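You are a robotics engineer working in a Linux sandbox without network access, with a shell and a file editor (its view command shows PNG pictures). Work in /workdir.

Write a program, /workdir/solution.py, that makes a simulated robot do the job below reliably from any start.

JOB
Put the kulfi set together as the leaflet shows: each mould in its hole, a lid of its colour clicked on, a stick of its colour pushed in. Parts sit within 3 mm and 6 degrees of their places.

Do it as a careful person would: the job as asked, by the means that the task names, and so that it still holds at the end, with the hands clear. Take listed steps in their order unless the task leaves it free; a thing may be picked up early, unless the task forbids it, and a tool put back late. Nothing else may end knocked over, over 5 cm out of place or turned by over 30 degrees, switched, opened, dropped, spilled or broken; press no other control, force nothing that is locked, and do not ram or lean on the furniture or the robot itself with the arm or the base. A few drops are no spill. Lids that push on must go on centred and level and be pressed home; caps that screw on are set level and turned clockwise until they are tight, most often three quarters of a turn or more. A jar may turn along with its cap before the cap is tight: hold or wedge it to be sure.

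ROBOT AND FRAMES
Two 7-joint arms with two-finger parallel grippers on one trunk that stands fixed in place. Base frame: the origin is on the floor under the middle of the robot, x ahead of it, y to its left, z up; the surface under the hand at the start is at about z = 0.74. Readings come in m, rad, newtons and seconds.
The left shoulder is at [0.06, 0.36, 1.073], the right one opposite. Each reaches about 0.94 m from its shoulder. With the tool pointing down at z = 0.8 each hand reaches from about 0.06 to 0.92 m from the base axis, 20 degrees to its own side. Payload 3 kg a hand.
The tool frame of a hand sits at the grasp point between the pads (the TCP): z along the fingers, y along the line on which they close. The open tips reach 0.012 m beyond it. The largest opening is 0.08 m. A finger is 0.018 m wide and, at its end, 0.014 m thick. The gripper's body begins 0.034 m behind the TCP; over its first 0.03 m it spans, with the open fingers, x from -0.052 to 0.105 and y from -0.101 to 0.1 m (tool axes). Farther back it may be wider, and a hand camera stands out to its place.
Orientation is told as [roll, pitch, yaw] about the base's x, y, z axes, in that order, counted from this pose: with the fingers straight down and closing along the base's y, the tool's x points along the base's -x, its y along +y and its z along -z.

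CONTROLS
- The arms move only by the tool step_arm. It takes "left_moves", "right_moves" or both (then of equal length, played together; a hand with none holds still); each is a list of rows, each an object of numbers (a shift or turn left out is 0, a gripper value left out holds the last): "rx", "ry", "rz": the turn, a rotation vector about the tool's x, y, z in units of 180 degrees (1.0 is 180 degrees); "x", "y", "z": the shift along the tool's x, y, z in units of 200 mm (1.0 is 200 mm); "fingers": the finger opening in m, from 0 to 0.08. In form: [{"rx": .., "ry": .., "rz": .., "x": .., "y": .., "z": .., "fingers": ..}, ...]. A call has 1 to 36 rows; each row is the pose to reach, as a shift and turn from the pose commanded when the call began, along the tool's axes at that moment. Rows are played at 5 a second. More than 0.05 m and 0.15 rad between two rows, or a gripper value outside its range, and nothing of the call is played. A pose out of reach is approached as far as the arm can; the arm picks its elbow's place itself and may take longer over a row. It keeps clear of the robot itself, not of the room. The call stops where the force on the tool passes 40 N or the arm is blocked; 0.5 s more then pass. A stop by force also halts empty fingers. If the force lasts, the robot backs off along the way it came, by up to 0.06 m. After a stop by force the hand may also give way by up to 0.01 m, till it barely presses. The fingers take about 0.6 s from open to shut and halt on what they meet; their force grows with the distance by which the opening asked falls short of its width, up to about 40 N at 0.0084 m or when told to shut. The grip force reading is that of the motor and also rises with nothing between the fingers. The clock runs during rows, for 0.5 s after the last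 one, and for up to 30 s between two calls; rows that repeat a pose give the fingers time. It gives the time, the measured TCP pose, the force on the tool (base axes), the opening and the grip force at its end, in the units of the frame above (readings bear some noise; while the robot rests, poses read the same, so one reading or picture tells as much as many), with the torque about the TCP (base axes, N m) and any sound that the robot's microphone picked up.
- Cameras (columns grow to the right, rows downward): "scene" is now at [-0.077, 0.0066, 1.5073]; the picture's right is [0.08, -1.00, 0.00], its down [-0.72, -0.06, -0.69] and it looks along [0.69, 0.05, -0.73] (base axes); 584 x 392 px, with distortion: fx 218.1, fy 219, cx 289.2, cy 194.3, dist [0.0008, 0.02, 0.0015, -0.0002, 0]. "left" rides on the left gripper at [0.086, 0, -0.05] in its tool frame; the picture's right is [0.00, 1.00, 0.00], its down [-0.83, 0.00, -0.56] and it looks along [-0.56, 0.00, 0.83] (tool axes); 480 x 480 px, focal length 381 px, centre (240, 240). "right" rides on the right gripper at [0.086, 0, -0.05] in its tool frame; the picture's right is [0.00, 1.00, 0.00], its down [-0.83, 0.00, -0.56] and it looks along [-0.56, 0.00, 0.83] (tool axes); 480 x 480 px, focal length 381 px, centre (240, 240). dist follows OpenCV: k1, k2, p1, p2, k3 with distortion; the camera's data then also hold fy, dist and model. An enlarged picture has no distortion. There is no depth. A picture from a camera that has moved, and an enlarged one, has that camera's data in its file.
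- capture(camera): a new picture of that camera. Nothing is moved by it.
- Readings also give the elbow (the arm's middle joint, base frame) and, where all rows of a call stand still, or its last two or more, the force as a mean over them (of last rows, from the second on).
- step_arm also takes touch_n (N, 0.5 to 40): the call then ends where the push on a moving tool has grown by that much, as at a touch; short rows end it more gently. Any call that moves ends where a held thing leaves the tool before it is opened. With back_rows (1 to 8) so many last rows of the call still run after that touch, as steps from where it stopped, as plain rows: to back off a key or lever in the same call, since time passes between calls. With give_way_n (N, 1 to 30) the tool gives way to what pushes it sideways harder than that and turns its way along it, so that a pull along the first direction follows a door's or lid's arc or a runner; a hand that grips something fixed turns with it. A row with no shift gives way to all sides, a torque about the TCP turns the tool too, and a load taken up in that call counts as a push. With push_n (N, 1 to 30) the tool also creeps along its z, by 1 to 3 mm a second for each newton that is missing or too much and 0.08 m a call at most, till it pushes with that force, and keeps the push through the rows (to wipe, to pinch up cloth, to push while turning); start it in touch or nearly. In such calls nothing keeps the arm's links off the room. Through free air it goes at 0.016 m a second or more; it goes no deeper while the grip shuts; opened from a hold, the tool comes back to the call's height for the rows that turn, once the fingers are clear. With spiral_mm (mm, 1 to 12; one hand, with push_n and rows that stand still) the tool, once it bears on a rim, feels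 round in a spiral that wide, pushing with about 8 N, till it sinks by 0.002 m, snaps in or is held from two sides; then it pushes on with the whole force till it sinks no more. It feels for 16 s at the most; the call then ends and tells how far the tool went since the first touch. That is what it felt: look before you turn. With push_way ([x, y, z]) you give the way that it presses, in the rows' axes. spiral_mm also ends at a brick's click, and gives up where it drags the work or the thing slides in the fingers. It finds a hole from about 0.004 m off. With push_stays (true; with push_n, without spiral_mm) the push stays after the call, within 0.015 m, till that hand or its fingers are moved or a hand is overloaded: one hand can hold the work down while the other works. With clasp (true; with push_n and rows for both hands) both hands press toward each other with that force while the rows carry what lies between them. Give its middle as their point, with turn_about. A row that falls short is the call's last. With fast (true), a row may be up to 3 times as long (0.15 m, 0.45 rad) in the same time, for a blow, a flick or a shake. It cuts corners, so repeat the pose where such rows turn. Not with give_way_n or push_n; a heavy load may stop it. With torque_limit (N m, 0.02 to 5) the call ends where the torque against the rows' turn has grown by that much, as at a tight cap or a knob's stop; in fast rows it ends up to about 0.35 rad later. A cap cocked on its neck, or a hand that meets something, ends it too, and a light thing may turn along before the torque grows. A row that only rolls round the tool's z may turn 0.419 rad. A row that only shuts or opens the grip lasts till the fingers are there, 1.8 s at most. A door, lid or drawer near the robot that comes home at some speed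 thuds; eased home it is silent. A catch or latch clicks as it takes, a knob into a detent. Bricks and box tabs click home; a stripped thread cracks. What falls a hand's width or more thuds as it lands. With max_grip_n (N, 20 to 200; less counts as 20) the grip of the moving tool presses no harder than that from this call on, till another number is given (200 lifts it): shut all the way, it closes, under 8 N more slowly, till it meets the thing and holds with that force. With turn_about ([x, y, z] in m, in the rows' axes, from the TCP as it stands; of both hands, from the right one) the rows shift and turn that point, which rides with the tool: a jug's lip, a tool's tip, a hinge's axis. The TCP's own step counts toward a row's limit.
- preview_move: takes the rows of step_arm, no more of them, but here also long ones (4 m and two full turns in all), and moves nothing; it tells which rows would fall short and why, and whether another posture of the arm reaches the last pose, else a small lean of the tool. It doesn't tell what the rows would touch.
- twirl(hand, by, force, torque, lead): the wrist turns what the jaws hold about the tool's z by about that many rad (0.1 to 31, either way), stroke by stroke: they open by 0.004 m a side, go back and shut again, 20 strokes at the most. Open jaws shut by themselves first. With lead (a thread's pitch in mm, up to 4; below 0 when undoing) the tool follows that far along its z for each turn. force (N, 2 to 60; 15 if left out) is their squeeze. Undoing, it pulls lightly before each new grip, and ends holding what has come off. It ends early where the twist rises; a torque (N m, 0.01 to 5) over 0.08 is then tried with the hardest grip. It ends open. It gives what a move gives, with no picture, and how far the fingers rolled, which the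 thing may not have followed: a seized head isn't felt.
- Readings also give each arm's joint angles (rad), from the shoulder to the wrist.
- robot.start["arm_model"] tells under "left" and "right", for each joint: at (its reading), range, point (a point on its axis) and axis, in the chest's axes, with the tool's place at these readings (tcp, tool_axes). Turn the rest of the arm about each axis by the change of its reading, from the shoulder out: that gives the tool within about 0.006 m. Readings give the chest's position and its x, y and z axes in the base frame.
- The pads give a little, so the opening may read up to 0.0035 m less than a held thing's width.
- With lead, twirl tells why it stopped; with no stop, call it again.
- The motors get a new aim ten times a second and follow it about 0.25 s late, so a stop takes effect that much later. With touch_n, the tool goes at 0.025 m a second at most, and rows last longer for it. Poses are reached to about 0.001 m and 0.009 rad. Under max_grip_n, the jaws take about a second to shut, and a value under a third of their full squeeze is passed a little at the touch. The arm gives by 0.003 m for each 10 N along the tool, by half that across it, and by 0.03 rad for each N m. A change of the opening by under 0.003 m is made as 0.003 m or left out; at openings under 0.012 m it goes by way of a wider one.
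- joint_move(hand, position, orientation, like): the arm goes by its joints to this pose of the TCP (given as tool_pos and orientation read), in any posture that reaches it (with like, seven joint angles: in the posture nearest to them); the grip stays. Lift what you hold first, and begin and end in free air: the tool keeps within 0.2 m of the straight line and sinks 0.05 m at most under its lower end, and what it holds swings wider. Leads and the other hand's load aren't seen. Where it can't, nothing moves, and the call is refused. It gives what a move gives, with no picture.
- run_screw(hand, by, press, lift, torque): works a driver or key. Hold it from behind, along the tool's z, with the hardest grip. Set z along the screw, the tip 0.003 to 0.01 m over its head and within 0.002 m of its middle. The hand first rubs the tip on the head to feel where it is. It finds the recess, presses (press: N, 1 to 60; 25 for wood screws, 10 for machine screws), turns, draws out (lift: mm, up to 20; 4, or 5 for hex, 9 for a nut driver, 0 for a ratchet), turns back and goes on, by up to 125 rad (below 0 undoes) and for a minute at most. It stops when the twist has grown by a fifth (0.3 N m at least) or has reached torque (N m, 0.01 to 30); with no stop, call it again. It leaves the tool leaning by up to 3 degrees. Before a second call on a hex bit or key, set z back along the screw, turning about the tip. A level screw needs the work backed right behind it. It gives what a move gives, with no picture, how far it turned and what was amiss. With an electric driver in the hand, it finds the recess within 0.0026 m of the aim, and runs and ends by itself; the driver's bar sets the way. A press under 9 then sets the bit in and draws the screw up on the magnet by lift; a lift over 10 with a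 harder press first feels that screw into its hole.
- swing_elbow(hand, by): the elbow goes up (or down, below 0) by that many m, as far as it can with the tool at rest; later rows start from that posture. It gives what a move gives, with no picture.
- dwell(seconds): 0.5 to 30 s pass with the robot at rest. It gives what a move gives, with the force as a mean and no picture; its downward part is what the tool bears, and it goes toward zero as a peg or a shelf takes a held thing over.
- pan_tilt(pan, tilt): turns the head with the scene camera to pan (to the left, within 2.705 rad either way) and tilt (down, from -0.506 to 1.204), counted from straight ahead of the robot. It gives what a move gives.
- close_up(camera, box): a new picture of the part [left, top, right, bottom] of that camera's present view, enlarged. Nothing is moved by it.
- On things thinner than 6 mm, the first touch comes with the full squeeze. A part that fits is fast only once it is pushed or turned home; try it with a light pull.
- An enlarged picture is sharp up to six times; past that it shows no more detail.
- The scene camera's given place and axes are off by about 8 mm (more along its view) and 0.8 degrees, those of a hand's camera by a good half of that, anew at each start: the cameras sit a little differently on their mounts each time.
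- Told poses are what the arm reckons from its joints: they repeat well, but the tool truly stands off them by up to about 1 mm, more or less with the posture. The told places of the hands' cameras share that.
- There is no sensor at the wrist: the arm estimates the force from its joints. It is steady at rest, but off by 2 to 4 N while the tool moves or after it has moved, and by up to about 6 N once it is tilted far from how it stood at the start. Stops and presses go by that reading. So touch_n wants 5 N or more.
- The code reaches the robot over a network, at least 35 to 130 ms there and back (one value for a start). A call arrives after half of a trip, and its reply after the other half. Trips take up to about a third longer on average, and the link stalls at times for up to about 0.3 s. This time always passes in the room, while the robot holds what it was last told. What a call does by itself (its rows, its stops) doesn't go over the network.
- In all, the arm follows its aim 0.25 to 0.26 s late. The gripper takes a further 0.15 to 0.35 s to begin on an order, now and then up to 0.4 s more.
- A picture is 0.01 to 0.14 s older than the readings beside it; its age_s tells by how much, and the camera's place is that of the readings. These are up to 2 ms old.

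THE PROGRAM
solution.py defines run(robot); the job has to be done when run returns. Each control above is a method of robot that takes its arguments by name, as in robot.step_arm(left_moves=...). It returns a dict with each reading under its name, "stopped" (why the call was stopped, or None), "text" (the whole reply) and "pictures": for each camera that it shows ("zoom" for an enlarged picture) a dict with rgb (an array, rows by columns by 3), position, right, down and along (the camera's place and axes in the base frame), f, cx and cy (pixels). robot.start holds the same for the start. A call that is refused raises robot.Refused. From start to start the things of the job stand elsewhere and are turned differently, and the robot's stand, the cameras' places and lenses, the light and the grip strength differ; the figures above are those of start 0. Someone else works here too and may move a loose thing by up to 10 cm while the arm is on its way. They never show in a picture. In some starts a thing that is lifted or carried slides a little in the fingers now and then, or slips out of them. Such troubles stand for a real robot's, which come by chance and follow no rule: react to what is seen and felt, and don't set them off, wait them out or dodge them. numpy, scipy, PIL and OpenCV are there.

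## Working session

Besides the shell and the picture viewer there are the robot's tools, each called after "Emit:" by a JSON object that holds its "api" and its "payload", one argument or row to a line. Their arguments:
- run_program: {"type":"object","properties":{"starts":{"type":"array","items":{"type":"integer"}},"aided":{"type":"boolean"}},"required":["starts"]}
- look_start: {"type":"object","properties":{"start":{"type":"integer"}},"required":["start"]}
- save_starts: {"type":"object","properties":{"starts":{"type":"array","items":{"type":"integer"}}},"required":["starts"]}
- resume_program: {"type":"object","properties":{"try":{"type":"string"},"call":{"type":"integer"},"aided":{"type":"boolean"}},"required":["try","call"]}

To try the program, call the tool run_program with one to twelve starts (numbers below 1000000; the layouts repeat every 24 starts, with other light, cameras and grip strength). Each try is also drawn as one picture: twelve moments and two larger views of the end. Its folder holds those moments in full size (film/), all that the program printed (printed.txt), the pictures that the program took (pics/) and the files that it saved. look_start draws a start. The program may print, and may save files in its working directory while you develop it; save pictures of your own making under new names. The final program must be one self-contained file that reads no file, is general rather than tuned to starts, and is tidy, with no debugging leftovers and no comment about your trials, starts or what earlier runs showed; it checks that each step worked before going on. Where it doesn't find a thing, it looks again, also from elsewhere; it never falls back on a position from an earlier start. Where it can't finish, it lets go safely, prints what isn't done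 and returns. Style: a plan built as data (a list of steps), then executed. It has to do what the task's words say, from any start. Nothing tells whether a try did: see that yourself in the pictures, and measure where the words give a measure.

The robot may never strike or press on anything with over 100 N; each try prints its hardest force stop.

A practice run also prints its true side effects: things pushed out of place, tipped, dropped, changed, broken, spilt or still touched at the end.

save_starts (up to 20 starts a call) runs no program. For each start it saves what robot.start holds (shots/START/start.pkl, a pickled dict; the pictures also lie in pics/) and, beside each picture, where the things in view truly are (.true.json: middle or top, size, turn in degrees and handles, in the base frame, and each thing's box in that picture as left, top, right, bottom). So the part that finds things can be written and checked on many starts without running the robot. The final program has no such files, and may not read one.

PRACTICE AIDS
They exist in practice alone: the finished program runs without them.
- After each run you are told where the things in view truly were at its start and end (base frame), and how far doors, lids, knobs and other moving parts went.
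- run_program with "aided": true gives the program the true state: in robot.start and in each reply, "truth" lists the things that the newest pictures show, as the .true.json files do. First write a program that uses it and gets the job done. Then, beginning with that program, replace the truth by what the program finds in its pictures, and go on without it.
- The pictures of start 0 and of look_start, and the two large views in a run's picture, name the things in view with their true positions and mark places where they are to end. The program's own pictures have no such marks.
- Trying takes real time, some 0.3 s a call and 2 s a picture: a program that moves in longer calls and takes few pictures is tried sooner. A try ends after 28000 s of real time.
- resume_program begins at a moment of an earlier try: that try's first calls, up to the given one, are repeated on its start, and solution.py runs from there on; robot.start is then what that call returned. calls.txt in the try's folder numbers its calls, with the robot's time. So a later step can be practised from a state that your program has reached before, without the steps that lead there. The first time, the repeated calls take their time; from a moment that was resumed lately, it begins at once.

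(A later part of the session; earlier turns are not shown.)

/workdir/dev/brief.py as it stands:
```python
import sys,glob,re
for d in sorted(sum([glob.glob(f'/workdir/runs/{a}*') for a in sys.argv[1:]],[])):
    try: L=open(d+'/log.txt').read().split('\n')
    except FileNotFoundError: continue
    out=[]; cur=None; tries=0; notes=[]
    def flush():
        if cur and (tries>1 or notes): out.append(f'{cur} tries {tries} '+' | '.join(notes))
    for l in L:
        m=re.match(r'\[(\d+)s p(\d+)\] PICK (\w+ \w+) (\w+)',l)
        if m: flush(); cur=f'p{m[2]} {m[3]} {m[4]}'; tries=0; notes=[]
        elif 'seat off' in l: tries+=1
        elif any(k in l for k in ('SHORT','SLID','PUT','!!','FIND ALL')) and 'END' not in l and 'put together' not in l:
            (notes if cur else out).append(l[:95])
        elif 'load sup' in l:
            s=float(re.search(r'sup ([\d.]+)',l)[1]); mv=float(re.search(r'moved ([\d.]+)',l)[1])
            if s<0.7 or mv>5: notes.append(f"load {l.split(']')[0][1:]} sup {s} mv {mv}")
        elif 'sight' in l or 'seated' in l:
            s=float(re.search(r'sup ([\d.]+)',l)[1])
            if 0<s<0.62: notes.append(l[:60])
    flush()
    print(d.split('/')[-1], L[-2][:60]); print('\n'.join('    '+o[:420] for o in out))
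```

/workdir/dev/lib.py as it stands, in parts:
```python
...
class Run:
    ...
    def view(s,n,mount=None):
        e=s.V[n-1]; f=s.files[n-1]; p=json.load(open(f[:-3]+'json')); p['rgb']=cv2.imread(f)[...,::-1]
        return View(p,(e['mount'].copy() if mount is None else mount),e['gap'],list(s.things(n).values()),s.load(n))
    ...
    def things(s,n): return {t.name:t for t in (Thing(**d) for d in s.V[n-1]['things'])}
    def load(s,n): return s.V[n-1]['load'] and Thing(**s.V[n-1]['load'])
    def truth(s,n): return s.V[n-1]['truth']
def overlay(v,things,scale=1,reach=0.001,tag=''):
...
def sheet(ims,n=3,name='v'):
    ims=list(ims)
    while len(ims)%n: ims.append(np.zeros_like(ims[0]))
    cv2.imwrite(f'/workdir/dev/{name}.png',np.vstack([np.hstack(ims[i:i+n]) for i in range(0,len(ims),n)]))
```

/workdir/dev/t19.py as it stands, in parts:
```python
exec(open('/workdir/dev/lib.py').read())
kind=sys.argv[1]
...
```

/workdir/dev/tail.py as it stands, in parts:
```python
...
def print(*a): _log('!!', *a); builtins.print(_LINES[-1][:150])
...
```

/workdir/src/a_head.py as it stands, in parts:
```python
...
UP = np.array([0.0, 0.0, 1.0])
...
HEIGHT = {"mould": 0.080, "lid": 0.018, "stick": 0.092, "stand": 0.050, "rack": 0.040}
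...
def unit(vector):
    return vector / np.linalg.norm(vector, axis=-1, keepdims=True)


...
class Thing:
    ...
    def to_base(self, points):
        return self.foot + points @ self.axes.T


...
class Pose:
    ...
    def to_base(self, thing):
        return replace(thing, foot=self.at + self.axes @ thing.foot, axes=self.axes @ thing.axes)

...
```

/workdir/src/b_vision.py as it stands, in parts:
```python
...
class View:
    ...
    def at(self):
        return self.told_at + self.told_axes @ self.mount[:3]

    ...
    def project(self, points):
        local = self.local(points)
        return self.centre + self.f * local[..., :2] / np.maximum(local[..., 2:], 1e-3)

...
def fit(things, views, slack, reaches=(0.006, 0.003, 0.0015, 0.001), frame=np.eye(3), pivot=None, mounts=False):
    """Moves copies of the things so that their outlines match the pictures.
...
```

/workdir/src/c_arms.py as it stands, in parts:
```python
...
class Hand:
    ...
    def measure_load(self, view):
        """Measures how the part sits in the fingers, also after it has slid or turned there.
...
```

Emit:
{"api": "run_program", "payload": {
  "starts": [1,6,7,8,9,10],
  "aided": true
}}

```text
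start 1: the program ran to its end; ended at 753 s after 489 calls; force stops 0; side effects: none; picture: runs/019_start1/film.png
truly, at the start (base frame, m): kulfi stand middle [0.806, 0.02, 0.765], turned 165.0 degrees; red mould middle [0.67, 0.276, 0.78], turned -94.0 degrees; red stick middle [0.575, -0.042, 0.791], turned -98.0 degrees; yellow mould middle [0.649, 0.208, 0.78], turned -179.0 degrees; yellow stick middle [0.595, 0.091, 0.791], turned -98.0 degrees; green mould middle [0.765, 0.189, 0.78], turned 177.0 degrees; green stick middle [0.569, -0.087, 0.791], turned -98.0 degrees; blue mould middle [0.832, 0.336, 0.78], turned -3.0 degrees; blue stick middle [0.582, 0.002, 0.791], turned -98.0 degrees; pink mould middle [0.749, 0.368, 0.78], turned 34.0 degrees; pink stick middle [0.563, -0.131, 0.791], turned -98.0 degrees; purple mould middle [0.568, 0.277, 0.78], turned -96.0 degrees; purple stick middle [0.588, 0.047, 0.791], turned -98.0 degrees; red lid middle [0.897, -0.198, 0.749], turned 156.0 degrees; yellow lid middle [0.928, -0.325, 0.749], turned 140.0 degrees; green lid middle [0.679, -0.141, 0.749], turned -96.0 degrees
truly, at the end (base frame, m): kulfi stand middle [0.715, 0.007, 0.765], turned -105.0 degrees; red mould middle [0.766, 0.066, 0.788], turned -125.0 degrees; red stick middle [0.767, 0.066, 0.826], turned -88.0 degrees; yellow mould middle [0.749, -0.002, 0.788], turned 170.0 degrees; yellow stick middle [0.748, -0.002, 0.826], turned -49.0 degrees; green mould middle [0.731, -0.069, 0.788], turned 175.0 degrees; green stick middle [0.731, -0.07, 0.826], turned -98.0 degrees; blue mould middle [0.699, 0.084, 0.788], turned -13.0 degrees; blue stick middle [0.7, 0.083, 0.826], turned -118.0 degrees; pink mould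 middle [0.681, 0.015, 0.788], turned 12.0 degrees; pink stick middle [0.681, 0.015, 0.826], turned -79.0 degrees; purple mould middle [0.663, -0.052, 0.788], turned -96.0 degrees; purple stick middle [0.663, -0.053, 0.826], turned -99.0 degrees; red lid middle [0.766, 0.066, 0.829], turned 176.0 degrees; yellow lid middle [0.749, -0.002, 0.829], turned 78.0 degrees; green lid middle [0.731, -0.069, 0.829], turned -156.0 degrees
[408s p84] !! fit the purple lid: the purple lid is not where it was
[753s p159] !! The kulfi set is put together.
[753s p159] !! END cpu 49 home 18

start 6: the program ran to its end; ended at 756 s after 484 calls; force stops 0; side effects: none; picture: runs/019_start6/film.png
truly, at the start (base frame, m): kulfi stand middle [0.792, -0.05, 0.765], turned 82.0 degrees; red mould middle [0.568, 0.315, 0.78], turned -6.0 degrees; red stick middle [0.514, 0.086, 0.791], turned -87.0 degrees; yellow mould middle [0.691, 0.296, 0.78], turned -30.0 degrees; yellow stick middle [0.508, 0.221, 0.791], turned -87.0 degrees; green mould middle [0.833, 0.11, 0.78], turned -171.0 degrees; green stick middle [0.516, 0.042, 0.791], turned -87.0 degrees; blue mould middle [0.688, 0.194, 0.78], turned 62.0 degrees; blue stick middle [0.512, 0.131, 0.791], turned -87.0 degrees; pink mould middle [0.644, 0.389, 0.78], turned 163.0 degrees; pink stick middle [0.519, -0.003, 0.791], turned -87.0 degrees; purple mould middle [0.567, 0.436, 0.78], turned 155.0 degrees; purple stick middle [0.51, 0.176, 0.791], turned -87.0 degrees; red lid middle [0.548, -0.335, 0.749], turned 14.0 degrees; yellow lid middle [0.769, -0.357, 0.749], turned 130.0 degrees; green lid middle [0.641, -0.294, 0.749], turned 162.0 degrees
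truly, at the end (base frame, m): kulfi stand middle [0.688, -0.004, 0.765], turned 122.0 degrees; red mould middle [0.681, 0.073, 0.788], turned -16.0 degrees; red stick middle [0.681, 0.074, 0.826], turned -77.0 degrees; yellow mould middle [0.717, 0.014, 0.788], turned -53.0 degrees; yellow stick middle [0.718, 0.014, 0.826], turned -97.0 degrees; green mould middle [0.755, -0.044, 0.788], turned 163.0 degrees; green stick middle [0.755, -0.045, 0.826], turned -107.0 degrees; blue mould middle [0.621, 0.036, 0.788], turned 22.0 degrees; blue stick middle [0.622, 0.036, 0.826], turned -87.0 degrees; pink mould middle [0.658, -0.022, 0.788], turned 103.0 degrees; pink stick middle [0.659, -0.022, 0.826], turned -87.0 degrees; purple mould middle [0.695, -0.082, 0.788], turned 91.0 degrees; purple stick middle [0.695, -0.082, 0.826], turned -108.0 degrees; red lid middle [0.681, 0.073, 0.829], turned 43.0 degrees; yellow lid middle [0.717, 0.014, 0.829], turned 155.0 degrees; green lid middle [0.755, -0.044, 0.829], turned 176.0 degrees
[756s p152] !! The kulfi set is put together.
[756s p152] !! END cpu 44 home 18

start 7: the program ran to its end; ended at 726 s after 462 calls; force stops 0; side effects: none; picture: runs/019_start7/film.png
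truly, at the start (base frame, m): kulfi stand middle [0.732, 0.074, 0.765], turned -125.0 degrees; red mould middle [0.554, 0.214, 0.78], turned -79.0 degrees; red stick middle [0.52, -0.02, 0.791], turned -103.0 degrees; yellow mould middle [0.691, 0.346, 0.78], turned -134.0 degrees; yellow stick middle [0.551, 0.112, 0.791], turned -103.0 degrees; green mould middle [0.582, 0.429, 0.78], turned 90.0 degrees; green stick middle [0.51, -0.064, 0.791], turned -103.0 degrees; blue mould middle [0.683, 0.251, 0.78], turned -12.0 degrees; blue stick middle [0.53, 0.024, 0.791], turned -103.0 degrees; pink mould middle [0.494, 0.289, 0.78], turned -40.0 degrees; pink stick middle [0.5, -0.108, 0.791], turned -103.0 degrees; purple mould middle [0.739, 0.501, 0.78], turned -57.0 degrees; purple stick middle [0.541, 0.068, 0.791], turned -103.0 degrees; red lid middle [0.796, -0.263, 0.749], turned 79.0 degrees; yellow lid middle [0.636, -0.14, 0.749], turned 147.0 degrees; green lid middle [0.875, -0.338, 0.749], turned 19.0 degrees
truly, at the end (base frame, m): kulfi stand middle [0.659, 0.014, 0.765], turned -105.0 degrees; red mould middle [0.711, 0.073, 0.788], turned -90.0 degrees; red stick middle [0.711, 0.073, 0.826], turned -94.0 degrees; yellow mould middle [0.693, 0.005, 0.788], turned -154.0 degrees; yellow stick middle [0.694, 0.005, 0.826], turned -102.0 degrees; green mould middle [0.675, -0.063, 0.788], turned 48.0 degrees; green stick middle [0.675, -0.063, 0.826], turned -114.0 degrees; blue mould middle [0.643, 0.09, 0.788], turned -24.0 degrees; blue stick middle [0.642, 0.09, 0.826], turned -123.0 degrees; pink mould middle [0.625, 0.023, 0.788], turned -57.0 degrees; pink stick middle [0.626, 0.023, 0.826], turned -92.0 degrees; purple mould middle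 [0.607, -0.044, 0.788], turned -97.0 degrees; purple stick middle [0.607, -0.045, 0.826], turned -104.0 degrees; red lid middle [0.711, 0.073, 0.829], turned 69.0 degrees; yellow lid middle [0.693, 0.005, 0.829], turned 96.0 degrees; green lid middle [0.675, -0.063, 0.829], turned 55.0 degrees
[726s p147] !! The kulfi set is put together.
[726s p147] !! END cpu 38 home 18

start 8: the program ran to its end; ended at 781 s after 520 calls; force stops 0; side effects: none; picture: runs/019_start8/film.png
truly, at the start (base frame, m): kulfi stand middle [0.778, 0.086, 0.765], turned 54.0 degrees; red mould middle [0.772, 0.362, 0.78], turned -24.0 degrees; red stick middle [0.501, 0.101, 0.791], turned -91.0 degrees; yellow mould middle [0.516, 0.434, 0.78], turned 86.0 degrees; yellow stick middle [0.502, 0.236, 0.791], turned -91.0 degrees; green mould middle [0.67, 0.511, 0.78], turned 70.0 degrees; green stick middle [0.5, 0.056, 0.791], turned -91.0 degrees; blue mould middle [0.579, 0.069, 0.78], turned -36.0 degrees; blue stick middle [0.501, 0.146, 0.791], turned -91.0 degrees; pink mould middle [0.779, 0.279, 0.78], turned -140.0 degrees; pink stick middle [0.5, 0.011, 0.791], turned -91.0 degrees; purple mould middle [0.635, 0.281, 0.78], turned -83.0 degrees; purple stick middle [0.502, 0.191, 0.791], turned -91.0 degrees; red lid middle [0.639, -0.184, 0.749], turned -93.0 degrees; yellow lid middle [0.849, -0.1, 0.749], turned 51.0 degrees; green lid middle [0.764, -0.244, 0.749], turned -145.0 degrees
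truly, at the end (base frame, m): kulfi stand middle [0.689, 0.054, 0.765], turned 84.0 degrees; red mould middle [0.732, 0.12, 0.788], turned -35.0 degrees; red stick middle [0.732, 0.12, 0.826], turned -69.0 degrees; yellow mould middle [0.724, 0.05, 0.788], turned 57.0 degrees; yellow stick middle [0.724, 0.05, 0.826], turned -100.0 degrees; green mould middle [0.716, -0.019, 0.788], turned 19.0 degrees; green stick middle [0.716, -0.018, 0.826], turned -111.0 degrees; blue mould middle [0.662, 0.128, 0.788], turned -75.0 degrees; blue stick middle [0.663, 0.128, 0.826], turned -91.0 degrees; pink mould middle [0.654, 0.059, 0.788], turned -150.0 degrees; pink stick middle [0.654, 0.058, 0.826], turned -81.0 degrees; purple mould middle [0.646, -0.011, 0.788], turned -92.0 degrees; purple stick middle [0.647, -0.011, 0.826], turned -101.0 degrees; red lid middle [0.732, 0.12, 0.829], turned -82.0 degrees; yellow lid middle [0.724, 0.05, 0.829], turned 151.0 degrees; green lid middle [0.716, -0.019, 0.829], turned -156.0 degrees
[781s p149] !! The kulfi set is put together.
[781s p149] !! END cpu 48 home 18

start 9: the program ran to its end; ended at 822 s after 534 calls; force stops 0; side effects: none; picture: runs/019_start9/film.png
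truly, at the start (base frame, m): kulfi stand middle [0.69, 0.075, 0.765], turned 91.0 degrees; red mould middle [0.689, 0.261, 0.78], turned 158.0 degrees; red stick middle [0.507, 0.067, 0.791], turned -89.0 degrees; yellow mould middle [0.527, 0.28, 0.78], turned -6.0 degrees; yellow stick middle [0.505, 0.202, 0.791], turned -89.0 degrees; green mould middle [0.837, 0.457, 0.78], turned 169.0 degrees; green stick middle [0.508, 0.022, 0.791], turned -89.0 degrees; blue mould middle [0.623, 0.425, 0.78], turned 15.0 degrees; blue stick middle [0.506, 0.112, 0.791], turned -89.0 degrees; pink mould middle [0.787, 0.261, 0.78], turned -52.0 degrees; pink stick middle [0.509, -0.023, 0.791], turned -89.0 degrees; purple mould middle [0.483, 0.49, 0.78], turned 20.0 degrees; purple stick middle [0.506, 0.157, 0.791], turned -89.0 degrees; red lid middle [0.798, -0.292, 0.749], turned 72.0 degrees; yellow lid middle [0.612, -0.131, 0.749], turned 73.0 degrees; green lid middle [0.776, -0.095, 0.749], turned 147.0 degrees
truly, at the end (base frame, m): kulfi stand middle [0.646, 0.046, 0.765], turned 91.0 degrees; red mould middle [0.679, 0.117, 0.788], turned 137.0 degrees; red stick middle [0.68, 0.117, 0.826], turned -79.0 degrees; yellow mould middle [0.681, 0.047, 0.788], turned -25.0 degrees; yellow stick middle [0.682, 0.047, 0.826], turned -98.0 degrees; green mould middle [0.684, -0.023, 0.788], turned 118.0 degrees; green stick middle [0.684, -0.022, 0.826], turned -89.0 degrees; blue mould middle [0.61, 0.115, 0.788], turned 1.0 degrees; blue stick middle [0.611, 0.115, 0.826], turned -89.0 degrees; pink mould middle [0.612, 0.045, 0.788], turned -51.0 degrees; pink stick middle [0.612, 0.044, 0.826], turned -69.0 degrees; purple mould middle [0.613, -0.024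, 0.788], turned 1.0 degrees; purple stick middle [0.614, -0.024, 0.826], turned -99.0 degrees; red lid middle [0.679, 0.117, 0.829], turned 70.0 degrees; yellow lid middle [0.681, 0.047, 0.829], turned 63.0 degrees; green lid middle [0.684, -0.023, 0.829], turned -174.0 degrees
[413s p81] !! fit the green lid: the green lid does not go in
[822s p164] !! The kulfi set is put together.
[822s p164] !! END cpu 60 home 18

start 10: the program ran to its end; ended at 908 s after 634 calls; force stops 0; side effects: none; picture: runs/019_start10/film.png
truly, at the start (base frame, m): kulfi stand middle [0.726, 0.085, 0.765], turned -11.0 degrees; red mould middle [0.628, 0.444, 0.78], turned 178.0 degrees; red stick middle [0.499, 0.083, 0.791], turned -93.0 degrees; yellow mould middle [0.589, 0.364, 0.78], turned 114.0 degrees; yellow stick middle [0.507, 0.218, 0.791], turned -93.0 degrees; green mould middle [0.773, 0.23, 0.78], turned -126.0 degrees; green stick middle [0.497, 0.038, 0.791], turned -93.0 degrees; blue mould middle [0.68, 0.281, 0.78], turned -150.0 degrees; blue stick middle [0.502, 0.128, 0.791], turned -93.0 degrees; pink mould middle [0.773, 0.339, 0.78], turned -173.0 degrees; pink stick middle [0.494, -0.007, 0.791], turned -93.0 degrees; purple mould middle [0.497, 0.369, 0.78], turned 74.0 degrees; purple stick middle [0.505, 0.173, 0.791], turned -93.0 degrees; red lid middle [0.704, -0.144, 0.749], turned -1.0 degrees; yellow lid middle [0.554, -0.314, 0.749], turned 135.0 degrees; green lid middle [0.617, -0.136, 0.749], turned -128.0 degrees
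truly, at the end (base frame, m): kulfi stand middle [0.667, 0.011, 0.765], turned -11.0 degrees; red mould middle [0.606, 0.059, 0.788], turned 159.0 degrees; red stick middle [0.606, 0.058, 0.826], turned -83.0 degrees; yellow mould middle [0.674, 0.046, 0.788], turned 96.0 degrees; yellow stick middle [0.674, 0.046, 0.826], turned -103.0 degrees; green mould middle [0.743, 0.032, 0.788], turned -135.0 degrees; green stick middle [0.744, 0.033, 0.826], turned -84.0 degrees; blue mould middle [0.592, -0.01, 0.788], turned -161.0 degrees; blue stick middle [0.593, -0.01, 0.826], turned -103.0 degrees; pink mould middle [0.661, -0.023, 0.788], turned 177.0 degrees; pink stick middle [0.662, -0.024, 0.826], turned -83.0 degrees; purple mould middle [0.73, -0.037, 0.788], turned 39.0 degrees; purple stick middle [0.731, -0.037, 0.826], turned -84.0 degrees; red lid middle [0.606, 0.059, 0.829], turned 69.0 degrees; yellow lid middle [0.674, 0.046, 0.829], turned 115.0 degrees; green lid middle [0.743, 0.032, 0.829], turned -158.0 degrees
[121s p26] !! clear the lids away from the stand: something has come near the blue lid
[196s p41] !! clear the lids away from the stand: the blue lid slipped out of the fingers
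[612s p128] !! fit the purple lid: the purple lid does not go in
[908s p190] !! The kulfi set is put together.
[908s p190] !! END cpu 69 home 18
```

```bash
cd /workdir; python dev/brief.py 019; grep -n -A60 "PICK green lid" runs/019_start9/log.txt | cut -c1-150 | head -64
```

```text
019_start1 [753s p159] !! END cpu 49 home 18
    [78s p22] FIND ALL
    p82 purple lid right tries 0 [408s p84] !! fit the purple lid: the purple lid is not where it was | [441s p94] FIND ALL
    p94 purple lid right tries 2 
019_start10 [908s p190] !! END cpu 69 home 18
    [81s p22] FIND ALL
    p25 blue lid right tries 0 [121s p26] !! clear the lids away from the stand: something has come near the blue lid | [161s p36] FIND ALL
    p36 blue lid right tries 0 [188s p40]  PUT cost 1.24 [ 660. -320.  740.] lean 0 yaw 50 tilt -20 | [196s p41] !! clear the lids away from the stand: the blue lid slipped out of the fingers | [233s p51] FIND ALL
    p108 purple lid right tries 10 [612s p128] !! fit the purple lid: the purple lid does not go in
019_start6 [756s p152] !! END cpu 44 home 18
    [81s p22] FIND ALL
    p25 blue lid right tries 0 [133s p29]  PUT cost 1.01 [ 540. -220.  740.] lean 0 yaw 60 tilt -4
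    p109 green stick right tries 2 
019_start7 [726s p147] !! END cpu 38 home 18
    [83s p22] FIND ALL
    p68 yellow lid right tries 2 
019_start8 [781s p149] !! END cpu 48 home 18
    [89s p22] FIND ALL
    p43 purple mould left tries 1 load 234s p48 sup 0.6 mv 0.3
    p82 purple lid right tries 3 
    p106 green stick right tries 2 
019_start9 [822s p164] !! END cpu 60 home 18
    [82s p22] FIND ALL
    p61 green lid right tries 9 [413s p81] !! fit the green lid: the green lid does not go in | load 413s p82 sup 0.62 mv 0.2
    p99 purple lid right tries 2 
77:[304s p61] PICK green lid right cost 0.02 w 50 at [775.6 -93.3 740. ] lean 0 yaw 10 tilt -0
78-[313s p62]    sight green lid sup 0.92 shift [ 0.3  0.3 -0.5] err[-0.   2.  -0.5]
79-[318s p63]    sight green lid sup 0.94 shift [0.1 0.  0.3] err[ 0.1  2.1 -0.2]
80-[320s p64]    sight green lid sup 0.91 shift [-0.1 -0.   0.2] err[-0.   2.1  0. ]
81-[324s p65]    load sup 0.86 moved 0.8 foot [ 0.5  0.1 13.6] axis [-1.1 -0. ] err[0.4 1.8 0.2]
82-[324s p65]  INSERT cost 0.00 [683.3 -22.2 820. ] yaw 50 tilt 1
83-[328s p66]    load sup 0.78 moved 0.5 foot [ 0.  -0.  13.8] axis [-0.6  0.1] err[ 0.   2.2 -0.2]
84-[328s p66]    seat off [-0.3  1.4 -0.4] 
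85-[338s p67]    stop touch 7.0 heard None z 0.8379 F [-0.5, -0.1, -1.2] gap 0.048
86-[339s p68]    load sup 0.85 moved 2.8 foot [ 1.7  0.1 11.6] axis [-3.6 -0.8] err[-0.3  1.3  2.5]
87-[339s p68]    seat off [ 0.1  1.7 -0.2] 
88-[347s p69]    stop touch 7.0 heard None z 0.8402 F [-0.8, -1.0, 0.8] gap 0.048
89-[349s p70]    load sup 0.86 moved 2.4 foot [ 0.6  0.2 13.7] axis [-6.1 -1.2] err[-0.2  1.7 -0.3]
90-[349s p70]    seat off [-0.1  1.8 -0.1] 
91-[359s p71]    stop touch 7.0 heard None z 0.8387 F [-0.1, -1.8, -0.5] gap 0.048
92-[361s p72]    load sup 0.87 moved 0.4 foot [ 0.3  0.2 13.9] axis [-5.9 -1.3] err[ 0.3  2.5 -0.3]
93-[361s p72]    seat off [-0.9  1.7 -0.5] 
94-[369s p73]    stop touch 7.0 heard None z 0.8407 F [0.8, -0.5, -0.3] gap 0.048
95-[370s p74]    load sup 0.87 moved 0.2 foot [ 0.4  0.2 13.8] axis [-6.1 -1.3] err[0.4 2.1 0. ]
96-[370s p74]    seat off [-0.7  1.7 -0.4] 
97-[378s p75]    stop touch 7.0 heard None z 0.8408 F [1.0, -0.6, -0.3] gap 0.048
98-[380s p76]    load sup 0.87 moved 0.0 foot [ 0.5  0.2 13.8] axis [-6.1 -1.3] err[-0.1  1.7 -0.5]
99-[380s p76]    seat off [-0.7  1.8 -0.3] 
100-[390s p77]    stop touch 7.0 heard None z 0.8400 F [0.7, 0.2, -0.2] gap 0.048
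101-[391s p78]    load sup 0.86 moved 0.1 foot [ 0.4  0.2 13.9] axis [-6.2 -1.3] err[0.5 2.  0.4]
102-[391s p78]    seat off [-0.4  1.8 -0.1] 
103-[401s p79]    stop touch 7.0 heard None z 0.8397 F [-0.2, -1.2, -1.6] gap 0.048
104-[403s p80]    load sup 0.86 moved 0.1 foot [ 0.4  0.2 13.8] axis [-5.6 -1.2] err[-0.3  2.4  0.1]
105-[403s p80]    seat off [-0.6  1.4 -0.3] 
106-[413s p81]    stop touch 7.0 heard None z 0.8408 F [0.6, -1.9, 0.3] gap 0.048
107-[413s p81] !! fit the green lid: the green lid does not go in
108-[413s p82]    load sup 0.62 moved 0.2 foot [ 0.6  0.1 13.8] axis [-5.3 -1.2] err[-0.2  2.3 -0.1]
109-[413s p82]  INSERT cost 0.02 [683.3 -22.2 820. ] yaw 50 tilt 5
110-[416s p83]    load sup 0.86 moved 0.2 foot [ 0.4  0.2 13.8] axis [-5.7 -1.2] err[ 0.6  2.7 -0. ]
111-[416s p83]    seat off [-0.5  1.5 -0.4] 
112-[426s p84]    stop touch 7.0 heard None z 0.8340 F [-1.0, -1.1, 0.7] gap 0.048
113-[429s p84]    stop touch 26 heard snap z 0.8326 F [-1.6, -1.2, 2.6] gap 0.048
114-[431s p85]    seated sup 0.92 [0.2 0.  0.3] lean 0.4
115-[431s p85] PICK yellow lid right cost 0.00 w 50 at [ 611.6 -129.9  740. ] lean 0 yaw 60 tilt -0
116-[434s p86]    sight yellow lid sup 0.91 shift [-0.1  0.3  0.3] err[-0.5  1.5  0.3]
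117-[438s p87]    sight yellow lid sup 0.94 shift [ 0.4  0.4 -0.3] err[-0.   1.8 -0. ]
118-[441s p88]    sight yellow lid sup 0.92 shift [-0.2 -0.2 -0.1] err[-0.2  1.7 -0.1]
119-[444s p89]    load sup 0.86 moved 1.7 foot [ 0.4  0.1 13.5] axis [-1.  -0.4] err[-0.2  2.   0.5]
120-[444s p89]  INSERT cost 0.01 [681.4  47.7 820. ] yaw 50 tilt 1
121-[448s p90]    load sup 0.86 moved 0.1 foot [ 0.4  0.1 13.6] axis [-1.4  0.1] err[ 0.2  1.8 -0.4]
122-[448s p90]    seat off [0.5 1.5 0.6] 
123-[458s p91]    stop touch 7.0 heard None z 0.8341 F [-1.0, 0.1, 1.5] gap 0.0481
124-[462s p91]    stop touch 26 heard snap z 0.8327 F [-0.4, 0.2, 1.9] gap 0.048
125-[464s p92]    seated sup 0.93 [-1.  -0.4 -0.9] lean 0.5
126-[464s p92] PICK red lid right cost 0.02 w 50 at [ 798.5 -291.2  740. ] lean 0 yaw 50 tilt 5
127-[468s p93]    sight red lid sup 0.92 shift [ 0.2  0.7 -0.6] err[ 0.7  1.5 -0.6]
128-[473s p94]    sight red lid sup 0.94 shift [-0.1 -0.2  0.3] err[ 0.6  1.4 -0.3]
129-[476s p95]    sight red lid sup 0.93 shift [0.  0.3 0.1] err[ 0.6  1.7 -0.2]
130-[479s p96]    load sup 0.89 moved 1.4 foot [ 1.8  0.  14.3] axis [-5.5 -0.1] err[0.4 1.7 0.4]
131-[479s p96]  INSERT cost 0.02 [679.5 117.7 820. ] yaw 50 tilt 6
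132-[483s p97]    load sup 0.89 moved 0.2 foot [ 1.7  0.  14.5] axis [-5.6 -0. ] err[0.2 2.4 0.4]
133-[483s p97]    seat off [ 0.8  1.6 -0.3] 
134-[491s p98]    stop touch 7.0 heard None z 0.8351 F [-1.1, -0.4, 0.3] gap 0.0489
135-[495s p98]    stop touch 26 heard snap z 0.8316 F [-0.6, 0.0, 1.7] gap 0.0487
136-[497s p99]    seated sup 0.92 [-1.3  0.1  0.3] lean 1.1
137-[497s p99] PICK purple lid right cost 0.02 w 50 at [ 811.6 -204.   740. ] lean 0 yaw 60 tilt 5
```

```bash
cd /workdir && cat > dev/fails.py <<'EOF'
import sys,glob,re
kind=sys.argv[1]
for d in sorted(sum([glob.glob(f'/workdir/runs/{a}*') for a in sys.argv[2:]],[])):
    try: L=open(d+'/log.txt').read().split('\n')
    except FileNotFoundError: continue
    blocks=[]
    for l in L:
        if 'PICK' in l: blocks.append([l])
        elif blocks: blocks[-1].append(l)
    for b in blocks:
        if f' {kind} ' in b[0] and sum('seat off' in l for l in b)>1:
            print(d.split('/')[-1],b[0][:110])
            k=[i for i,l in enumerate(b) if 'INSERT' in l][0]
            for l in b[k:k+10]: print('   ',l[l.find(']')+1:][:120])
EOF
python dev/fails.py lid 018 019
```

```text
018_start2 [416s p88] PICK purple lid right cost 0.01 w 50 at [ 787.  -152.3  740. ] lean 0 yaw 110 tilt -0
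      INSERT cost 0.01 [633.6 -71.  820. ] yaw 30 tilt 0
        load sup 0.91 moved 0.4 foot [ 0.1 -0.1 13. ] axis [-0.9  0.1] 
        seat off [ 0.5 -0.2 -0.1] 
        stop touch 7.0 heard None z 0.8398 F [1.3, -1.9, -1.1] gap 0.049
        load sup 0.91 moved 0.0 foot [ 0.1 -0.1 13. ] axis [-2.8 -0.1] 
        seat off [ 1.  -0.4 -0. ] 
        stop touch 7.0 heard None z 0.8337 F [-0.7, -1.9, 1.5] gap 0.049
        stop touch 26 heard snap z 0.8292 F [-0.6, -0.5, 0.7] gap 0.0487
        seated sup 0.92 [ 0.  -0.2  0.3] lean 1.1
018_start5 [412s p89] PICK pink lid right cost 0.00 w 50 at [ 534.  -213.3  740. ] lean 0 yaw 70 tilt -0
      INSERT cost 0.03 [669.   41.5 820. ] yaw 50 tilt 1
        load sup 0.92 moved 0.1 foot [ 0.4 -0.1 13.1] axis [-0.7 -0.1] 
        seat off [-1.9 -0.1  0.8] 
        stop touch 7.0 heard None z 0.8389 F [0.7, 0.1, 1.0] gap 0.048
        load sup 0.90 moved 0.1 foot [ 0.4 -0.1 13.2] axis [-2.8  0.6] 
        seat off [-2.2 -0.2  0.6] 
        stop touch 7.0 heard None z 0.8339 F [2.1, -1.3, 1.4] gap 0.048
        stop touch 26 heard snap z 0.8324 F [0.6, -2.2, 3.0] gap 0.0479
        seated sup 0.91 [ 0.9 -0.4 -0.8] lean 0.3
019_start1 [441s p94] PICK purple lid right cost 0.49 w 50 at [ 885.3 -210.   740. ] lean 0 yaw 10 tilt 25
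      INSERT cost 0.55 [664.3 -52.9 820. ] yaw 120 tilt 27
        load sup 0.92 moved 1.0 foot [ 7.4 -0.  15.1] axis [-24.4   0.3] 
        seat off [-2.4 -0.9 -0. ] 
        stop touch 7.0 heard None z 0.8415 F [-1.3, -0.7, -2.2] gap 0.0492
        load sup 0.93 moved 0.4 foot [ 7.  -0.  15.3] axis [-23.5   0.4] 
        seat off [-2.2 -1.2  0. ] 
        stop touch 7.0 heard None z 0.8368 F [-0.6, 0.3, 0.9] gap 0.0492
        stop touch 26 heard snap z 0.8349 F [-0.4, -0.2, 0.4] gap 0.0492
        seated sup 0.84 [-0.1 -0.5 -0.3] lean 0.2
019_start10 [517s p108] PICK purple lid right cost 0.00 w 50 at [ 502.5 -134.7  740. ] lean 0 yaw 70 tilt -0
      INSERT cost 0.01 [729.3 -35.4 820. ] yaw 40 tilt 1
        load sup 0.85 moved 0.6 foot [-0.2  0.2 13.3] axis [-0.4 -0.2] 
        seat off [-0.4 -0.3 -0. ] 
        stop touch 7.0 heard None z 0.8407 F [-1.9, 0.1, -0.3] gap 0.0483
        load sup 0.82 moved 0.2 foot [ 0.   0.2 13.3] axis [-1.3 -0. ] 
        seat off [-1.5  0.5  0.1] 
        stop touch 7.0 heard None z 0.8406 F [-2.1, -1.3, 1.0] gap 0.0481
        load sup 0.83 moved 0.1 foot [ 0.   0.2 13.3] axis [-2.   0.1] 
        seat off [-1.5  0.1  0.2] 
        stop touch 7.0 heard None z 0.8405 F [-0.8, 0.0, -0.5] gap 0.0481
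019_start7 [328s p68] PICK yellow lid right cost 0.15 w 50 at [ 637.4 -140.8  740. ] lean 0 yaw 90 tilt 10
      INSERT cost 0.08 [691.8   3.7 820. ] yaw 40 tilt 10
        load sup 0.92 moved 0.1 foot [ 2.5  0.1 14.8] axis [-10.4   0.2] err[ 2.3 -0.7  0.7]
        seat off [1.9 0.1 1.4] 
        stop touch 7.0 heard None z 0.8417 F [0.7, -0.5, -0.1] gap 0.049
        load sup 0.92 moved 0.0 foot [ 2.5  0.1 14.8] axis [-10.4   0.2] err[ 2.3 -1.2  1.2]
        seat off [ 2.4 -0.2  1.4] 
        stop touch 7.0 heard None z 0.8403 F [-0.7, 0.1, 1.2] gap 0.049
        stop touch 26 heard snap z 0.8347 F [-2.1, 0.4, 3.5] gap 0.049
        seated sup 0.92 [ 0.8 -0.5  0.1] lean 0.5
019_start8 [421s p82] PICK purple lid right cost 0.06 w 50 at [657.5 -92.6 740. ] lean 0 yaw 80 tilt 10
      INSERT cost 0.08 [644.3  -9.5 820. ] yaw 130 tilt 10
        load sup 0.92 moved 0.2 foot [ 2.1  0.3 14.9] axis [-9.6 -0.4] 
        seat off [-1.1 -0.5 -3.3] 
        stop touch 7.0 heard None z 0.8406 F [1.9, 1.5, 2.7] gap 0.0492
        load sup 0.92 moved 2.3 foot [ 4.2  0.2 13.7] axis [-23.1  -1.2] 
        seat off [-0.9 -0.7 -3. ] 
      INSERT cost 0.38 [644.3  -9.5 820. ] yaw 40 tilt 24
        load sup 0.85 moved 2.2 foot [ 2.4  0.3 15. ] axis [-22.7  -0.9] 
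        seat off [ 0.1 -2.3 -0.7] 
        stop touch 7.0 heard None z 0.8342 F [0.9, 0.9, 2.6] gap 0.0492
019_start9 [304s p61] PICK green lid right cost 0.02 w 50 at [775.6 -93.3 740. ] lean 0 yaw 10 tilt -0
      INSERT cost 0.00 [683.3 -22.2 820. ] yaw 50 tilt 1
        load sup 0.78 moved 0.5 foot [ 0.  -0.  13.8] axis [-0.6  0.1] err[ 0.   2.2 -0.2]
        seat off [-0.3  1.4 -0.4] 
        stop touch 7.0 heard None z 0.8379 F [-0.5, -0.1, -1.2] gap 0.048
        load sup 0.85 moved 2.8 foot [ 1.7  0.1 11.6] axis [-3.6 -0.8] err[-0.3  1.3  2.5]
        seat off [ 0.1  1.7 -0.2] 
        stop touch 7.0 heard None z 0.8402 F [-0.8, -1.0, 0.8] gap 0.048
        load sup 0.86 moved 2.4 foot [ 0.6  0.2 13.7] axis [-6.1 -1.2] err[-0.2  1.7 -0.3]
        seat off [-0.1  1.8 -0.1] 
        stop touch 7.0 heard None z 0.8387 F [-0.1, -1.8, -0.5] gap 0.048
019_start9 [497s p99] PICK purple lid right cost 0.02 w 50 at [ 811.6 -204.   740. ] lean 0 yaw 60 tilt 5
      INSERT cost 0.04 [613.4 -24.2 820. ] yaw 40 tilt 6
        load sup 0.89 moved 0.2 foot [ 2.4  0.1 14.6] axis [-6.   0.2] 
        seat off [-0.7  2.2 -0.5] 
        stop touch 7.0 heard None z 0.8403 F [-0.2, -0.8, 0.4] gap 0.0493
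        load sup 0.90 moved 0.3 foot [ 2.7  0.  14.5] axis [-9.9  0.5] 
        seat off [-0.9  2.1 -0.3] 
        stop touch 7.0 heard None z 0.8352 F [0.2, -0.7, -0.2] gap 0.0493
        stop touch 26 heard snap z 0.8317 F [-0.7, -1.4, 1.9] gap 0.0494
        seated sup 0.92 [-0.  -0.4  0.5] lean 0.3
```

```bash
cd /workdir && cat > dev/t22.py <<'EOF'
exec(open('/workdir/dev/lib.py').read())
ims=[]
for a in sys.argv[1:]:
    run,n=a.split(':'); r=Run(run); n=int(n); v=r.view(n); T=r.things(n); L=r.load(n)
    b=T[L.colour+(' mould' if L.kind=='lid' else ' lid')]
    s=fit([b],[v],close_by)[0]
    im=overlay(v,[s,v.held],3,tag='')
    c=(479-v.project(s.at(HEIGHT[s.kind]-0.01)))*3; x=int(np.clip(c[0]-240,0,1440-480)); y=int(np.clip(c[1]-240,0,1440-480))
    im=im[y:y+480,x:x+480].copy(); cv2.putText(im,a+' %.2f'%s.support,(5,470),0,0.6,(0,255,255),1); ims.append(im)
sheet(ims,3)
EOF
grep -A6 "PICK purple lid" runs/018_start2/log.txt runs/019_start{1,8,9,10}/log.txt | grep "load sup" | cut -c1-60; python dev/t22.py 018_start2:93 019_start1:99 019_start8:87 019_start9:104 019_start10:113 019_start9:66
```

```text
runs/018_start2/log.txt-[430s p92]    load sup 0.90 moved 1.
runs/018_start2/log.txt-[434s p93]    load sup 0.91 moved 0.
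runs/019_start1/log.txt-[463s p98]    load sup 0.73 moved 1.
runs/019_start1/log.txt-[469s p99]    load sup 0.92 moved 1.
runs/019_start8/log.txt-[442s p86]    load sup 0.88 moved 1.
runs/019_start8/log.txt-[445s p87]    load sup 0.92 moved 0.
runs/019_start9/log.txt-[512s p103]    load sup 0.89 moved 1
runs/019_start9/log.txt-[515s p104]    load sup 0.89 moved 0
runs/019_start10/log.txt-[530s p112]    load sup 0.92 moved 
runs/019_start10/log.txt-[533s p113]    load sup 0.85 moved 
```

View /workdir/dev/v.png

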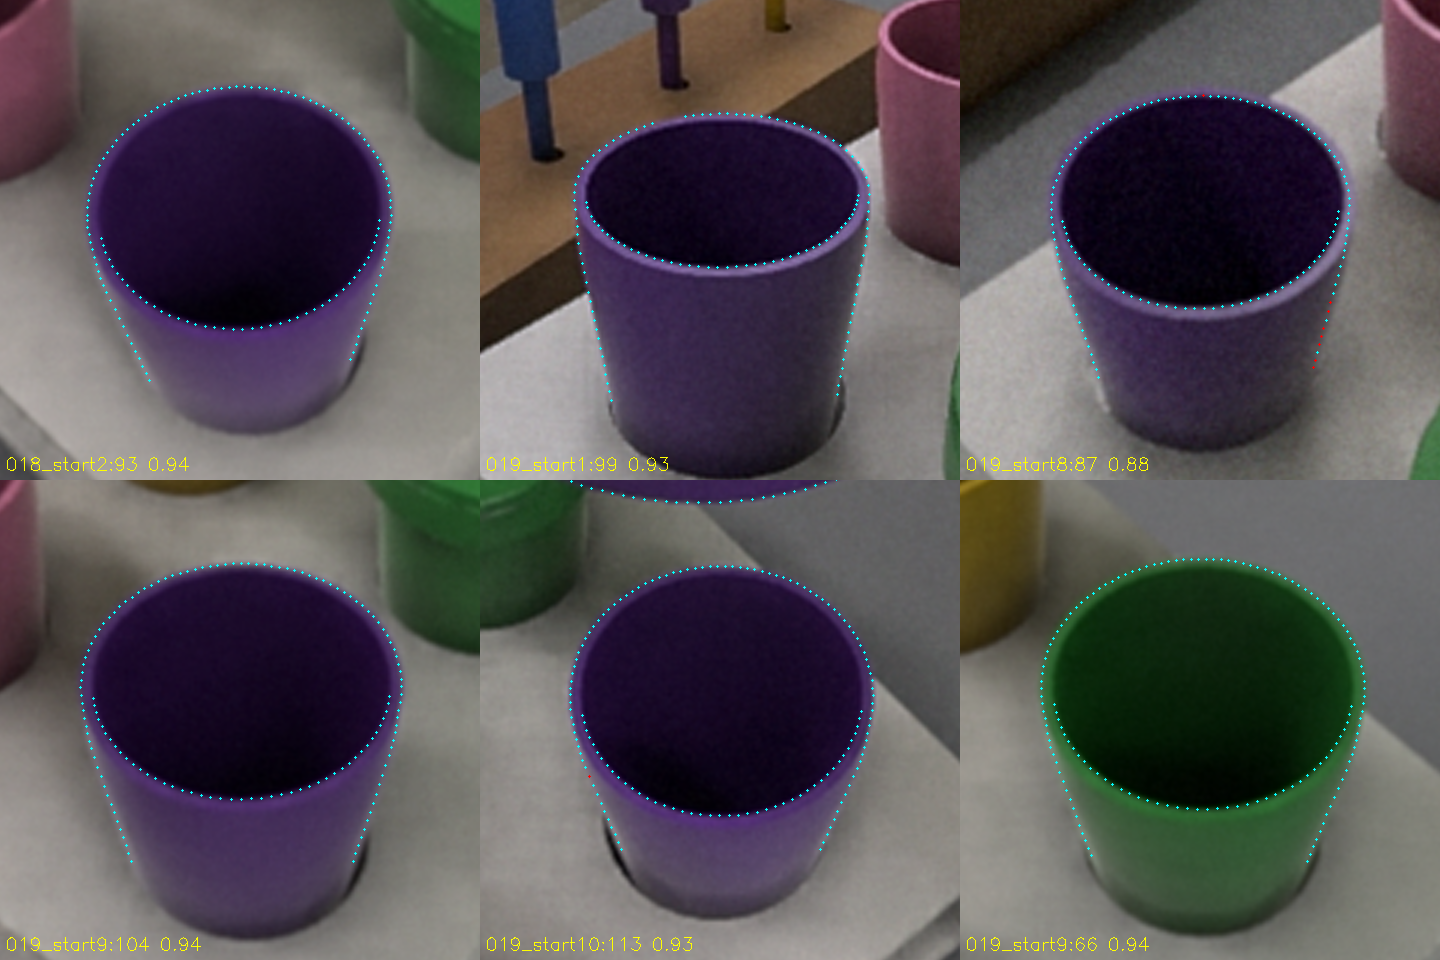

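```bash
cd /workdir && cat dev/t13.py; python dev/t13.py 018_start{2,5} 019_start{1,6,7,8,9,10} 2>&1 | cut -c1-170
```

```text
exec(open('/workdir/dev/lib.py').read())
np.set_printoptions(precision=1)
rows=[]
for name in sys.argv[1:]:
    r=Run(name); print(name); seen=set()
    for n,e in enumerate(r.V,1):
        L=r.load(n)
        if not L or L.kind!='lid': continue
        T=r.truth(n); a=T.get(L.name); b=T.get(L.colour+' mould')
        if a is None or b is None: continue
        d=(np.array(a['centre'])-b['centre'])*1e3
        if np.hypot(*d[:2])<15 and d[2]<75 and L.name not in seen:
            seen.add(L.name)
            v=r.view(n); u=r.view(n-1); ax=v.tool.axes; hd=-ax[:,0]*[1,1,0]; hd=unit(hd); F=np.array([hd,np.cross(UP,hd),UP])
            m=r.things(n)[L.colour+' mould']
            L=u.tool.to_tool(fit([u.held],[u],IN_HAND,frame=u.tool.axes)[0]); lid=v.tool.to_base(L)
            el=F@(lid.middle-a['centre'])*1e3
            m1=fit([m],[u],close_by)[0]; m2=fit([m],[u],resting)[0]; m3=fit([m],[v],close_by)[0]; m4=fit([m],[u,v],close_by)[0]
            es=[F@(k.middle-b['centre'])*1e3-el for k in (m1,m2,m3,m4)]
            print(n,L.name,'lid',el,'look free',es[0],'look fixed',es[1],'hover',es[2],'%.2f'%m3.support,'both',es[3])
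            if el[2]<4: rows.append([el]+es)
rows=np.array(rows); print(rows.mean(0)); print(rows.std(0))
018_start2
Traceback (most recent call last):
  File "/workdir/dev/t13.py", line 16, in <module>
    L=u.tool.to_tool(fit([u.held],[u],IN_HAND,frame=u.tool.axes)[0]); lid=v.tool.to_base(L)
                                      ^^^^^^^
NameError: name 'IN_HAND' is not defined
```

```bash
cd /workdir && cat > dev/t13.py <<'EOF'
exec(open('/workdir/dev/lib.py').read())
np.set_printoptions(precision=1)
class FH: 
    held=Hand.held
rows=[]
for name in sys.argv[1:]:
    r=Run(name); seen=set()
    for n,e in enumerate(r.V,1):
        L=r.load(n)
        if not L or L.kind!='lid': continue
        T=r.truth(n); a=T.get(L.name); b=T.get(L.colour+' mould')
        if a is None or b is None: continue
        d=(np.array(a['centre'])-b['centre'])*1e3
        if np.hypot(*d[:2])<15 and d[2]<75 and L.name not in seen:
            seen.add(L.name)
            v=r.view(n); u=r.view(n-1); ax=v.tool.axes; hd=-ax[:,0]*[1,1,0]; hd=unit(hd); F=np.array([hd,np.cross(UP,hd),UP])
            m=r.things(n)[L.colour+' mould']
            h=FH(); h.pose=u.tool; h.load=r.load(n-1); Hand.measure_load(h,u); lid=v.tool.to_base(h.load)
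            el=F@(lid.middle-a['centre'])*1e3
            m1=fit([m],[u],close_by)[0]; m2=fit([m],[u],resting)[0]; m3=fit([m],[v],close_by)[0]; m4=fit([m],[u,v],close_by)[0]
            es=[F@(k.middle-b['centre'])*1e3-el for k in (m1,m2,m3,m4)]
            servo=F@(lid.foot-m1.foot)*1e3
            print(name,n,L.name[:5],'true',(F@d)[:2],'servo',servo[:2],'lid',el,'free',es[0],'fixed',es[1],'hover',es[2],'%.2f'%m3.support,'both',es[3])
            if el[2]<4: rows.append([F@d,servo,el]+es)
rows=np.array(rows); np.set_printoptions(precision=2); print(rows.mean(0)); print(rows.std(0))
EOF
python dev/t13.py 018_start{2,5} 019_start{1,6,7,8,9,10} 2>&1 | cut -c1-200
```

```text
018_start2 73 green true [-1.3 -1.5] servo [-0.2 -1.2] lid [ 0.5 -1.2 -0.3] free [-1.1 -0.3  0.2] fixed [-1.2 -0.3  0.3] hover [-0.5 -0.2 -1.6] 0.89 both [-1.  -0.2  0. ]
018_start2 80 yello true [ 0.9 -2. ] servo [ 0.1 -1.2] lid [-1.5 -0.8  0.4] free [ 0.8 -0.9  0.4] fixed [ 1.3 -0.9 -0.4] hover [ 0.4 -0.3  0.5] 0.86 both [ 1.3 -0.7 -0.3]
018_start2 87 red l true [-1.3 -1.5] servo [ 0.3 -0.9] lid [ 0.6 -0.8 -0.8] free [-1.6 -0.5  0.4] fixed [-1.9 -0.5  0.8] hover [-1.4 -0.4 -0.6] 0.86 both [-1.8 -0.5  0.8]
018_start5 67 green true [0.1 1.4] servo [0.3 1.2] lid [-0.7  1.5  0.2] free [-0.2  0.2  0.1] fixed [ 0.1  0.3 -0.2] hover [-0.1 -0.  -0.4] 0.89 both [ 0.3  0.1 -0.6]
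018_start5 74 yello true [1.9 2.3] servo [1.  1.7] lid [-1.6  1.2  0.9] free [ 0.9  0.6 -0.2] fixed [ 1.3  0.6 -0.9] hover [0.2 0.6 0.2] 0.85 both [ 0.9  0.6 -0.5]
018_start5 81 red l true [1.3 1.5] servo [0.5 1.3] lid [-1.3  1.5  0. ] free [0.8 0.2 0.3] fixed [ 1.   0.2 -0. ] hover [ 0.5  0.3 -1.1] 0.88 both [ 1.5  0.1 -1.3]
019_start1 67 green true [-2.2  0.1] servo [-1.4  0.1] lid [-1.1 -1.  -0.1] free [-0.8  0.1  0.1] fixed [-0.8  0.1  0.1] hover [-1.1  0.2 -1.6] 0.88 both [-0.6  0.1 -0.4]
019_start1 74 yello true [1.  1.7] servo [0.3 1.4] lid [-2.5  1.1 -0.5] free [0.7 0.3 1. ] fixed [0.7 0.3 0.5] hover [ 2.2 -0.4  0.5] 0.00 both [0.7 0.3 1. ]
019_start1 81 red l true [1.4 0.4] servo [1.  0.1] lid [0.9 1.5 0.2] free [ 0.4  0.2 -0.1] fixed [ 0.4  0.2 -0.2] hover [-0.5  0.1 -0.2] 0.66 both [ 0.3  0.2 -0.1]
019_start6 73 green true [0.6 1.3] servo [0.9 1.2] lid [ 0.1  1.6 -0.5] free [-0.3  0.1  0.5] fixed [-0.3  0.1  0.5] hover [ 0.5  0.3 -2.4] 0.88 both [ 0.1  0.2 -0.2]
019_start6 80 yello true [2.  0.4] servo [1.6 1.2] lid [-0.1  2.1 -0.5] free [ 0.4 -0.9  0.9] fixed [ 0.7 -0.8  0.5] hover [ 0.6 -0.7  0. ] 0.88 both [ 0.8 -0.8  0. ]
019_start6 87 red l true [-0.3  2. ] servo [0.5 1.5] lid [ 0.5  1.3 -0.3] free [-0.8  0.5  0.2] fixed [-0.9  0.5  0.3] hover [-0.8  0.4 -1.6] 0.86 both [-0.8  0.5  0.2]
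019_start7 67 green true [ 0.1 -1.4] servo [ 1. -1.] lid [ 1.3 -1.9  0.2] free [-0.9 -0.4  0.3] fixed [-0.3 -0.5 -0.2] hover [-1.  -0.3 -0.6] 0.91 both [-0.8 -0.5  0.3]
019_start7 74 yello true [ 0.1 -1.4] servo [ 0.6 -1.1] lid [ 1.  -1.8  1. ] free [-0.5 -0.2  0.4] fixed [ 0.6 -0.3 -1. ] hover [-0.3 -0.5 -1. ] 0.88 both [-0.4 -0.4  0.4]
019_start7 83 red l true [ 1.5 -1.3] servo [ 1.1 -1.3] lid [ 0.9 -1.8  0.6] free [0.4 0.1 0.2] fixed [ 1.  -0.  -0.6] hover [ 0.7 -0.1 -1.4] 0.85 both [ 0.5 -0.   0.2]
019_start8 67 green true [0.6 0.8] servo [-0.2  0.7] lid [-2.8  1.   0.5] free [0.8 0.  0. ] fixed [ 1.1  0.  -0.5] hover [ 0.6 -0.  -2.1] 0.87 both [ 1.2 -0.1 -0.8]
019_start8 74 yello true [0.5 0.9] servo [1.2 0.8] lid [ 1.3  1.3 -2.5] free [-0.8  0.1  3.3] fixed [0.1 0.2 2.5] hover [-0.7  0.1  2.4] 0.90 both [0.3 0.2 2. ]
019_start8 81 red l true [-0.9  0.5] servo [-0.9  1.3] lid [-2.4  1.2  0. ] free [ 0.  -0.8  0.6] fixed [ 0.5 -0.8 -0. ] hover [-0.3 -0.5 -1. ] 0.88 both [ 1.6 -0.6 -2.4]
019_start9 67 green true [1.5 1.3] servo [1.6 0.8] lid [ 1.8  0.9 -0.6] free [-0.1  0.5  0.2] fixed [-0.3  0.5  0.6] hover [-0.6  0.9 -0.7] 0.84 both [ 0.3  0.5 -0.2]
019_start9 91 yello true [0. 0.] servo [0.3 0.9] lid [ 1.1  1.8 -0.2] free [-0.3 -0.9  0.8] fixed [ 0.1 -0.9  0.2] hover [-0.4 -0.7 -1. ] 0.87 both [-0.2 -0.8  0.4]
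019_start9 98 red l true [1.5 1.3] servo [1.3 1. ] lid [ 1.7  1.  -0.2] free [ 0.2  0.3 -0.2] fixed [-0.   0.3  0.2] hover [ 0.5  0.  -1.2] 0.86 both [ 0.5  0.2 -0.6]
019_start10 93 green true [-1.5  1.3] servo [-1.3  1.7] lid [-0.5  2.3 -0.3] free [-0.3 -0.5  0.3] fixed [-0.2 -0.5  0.3] hover [ 0.4 -0.5 -2.1] 0.87 both [-0.1 -0.5 -0. ]
019_start10 100 yello true [-1.2  1.9] servo [-1.6  1.6] lid [-1.1  1.7  0.6] free [0.3 0.3 0.2] fixed [ 0.7  0.3 -0.6] hover [-0.3  0.1 -1.7] 0.85 both [ 0.6  0.1 -1. ]
019_start10 107 red l true [0.6 0.8] servo [0.3 0. ] lid [ 0.8 -0.2  0.7] free [0.3 0.7 0.3] fixed [ 0.9  0.7 -0.7] hover [ 0.6  0.5 -2.9] 0.86 both [ 1.1  0.6 -3.3]
[[ 0.29  0.44 57.92]
 [ 0.35  0.49 88.47]
 [-0.12  0.55 -0.06]
 [-0.07 -0.04  0.44]
 [ 0.19 -0.05  0.06]
 [-0.03 -0.04 -0.9 ]
 [ 0.26 -0.06 -0.27]]
[[1.16 1.27 0.91]
 [0.88 1.05 0.59]
 [1.35 1.31 0.69]
 [0.67 0.48 0.67]
 [0.81 0.48 0.69]
 [0.76 0.42 1.11]
 [0.83 0.43 1.05]]
```

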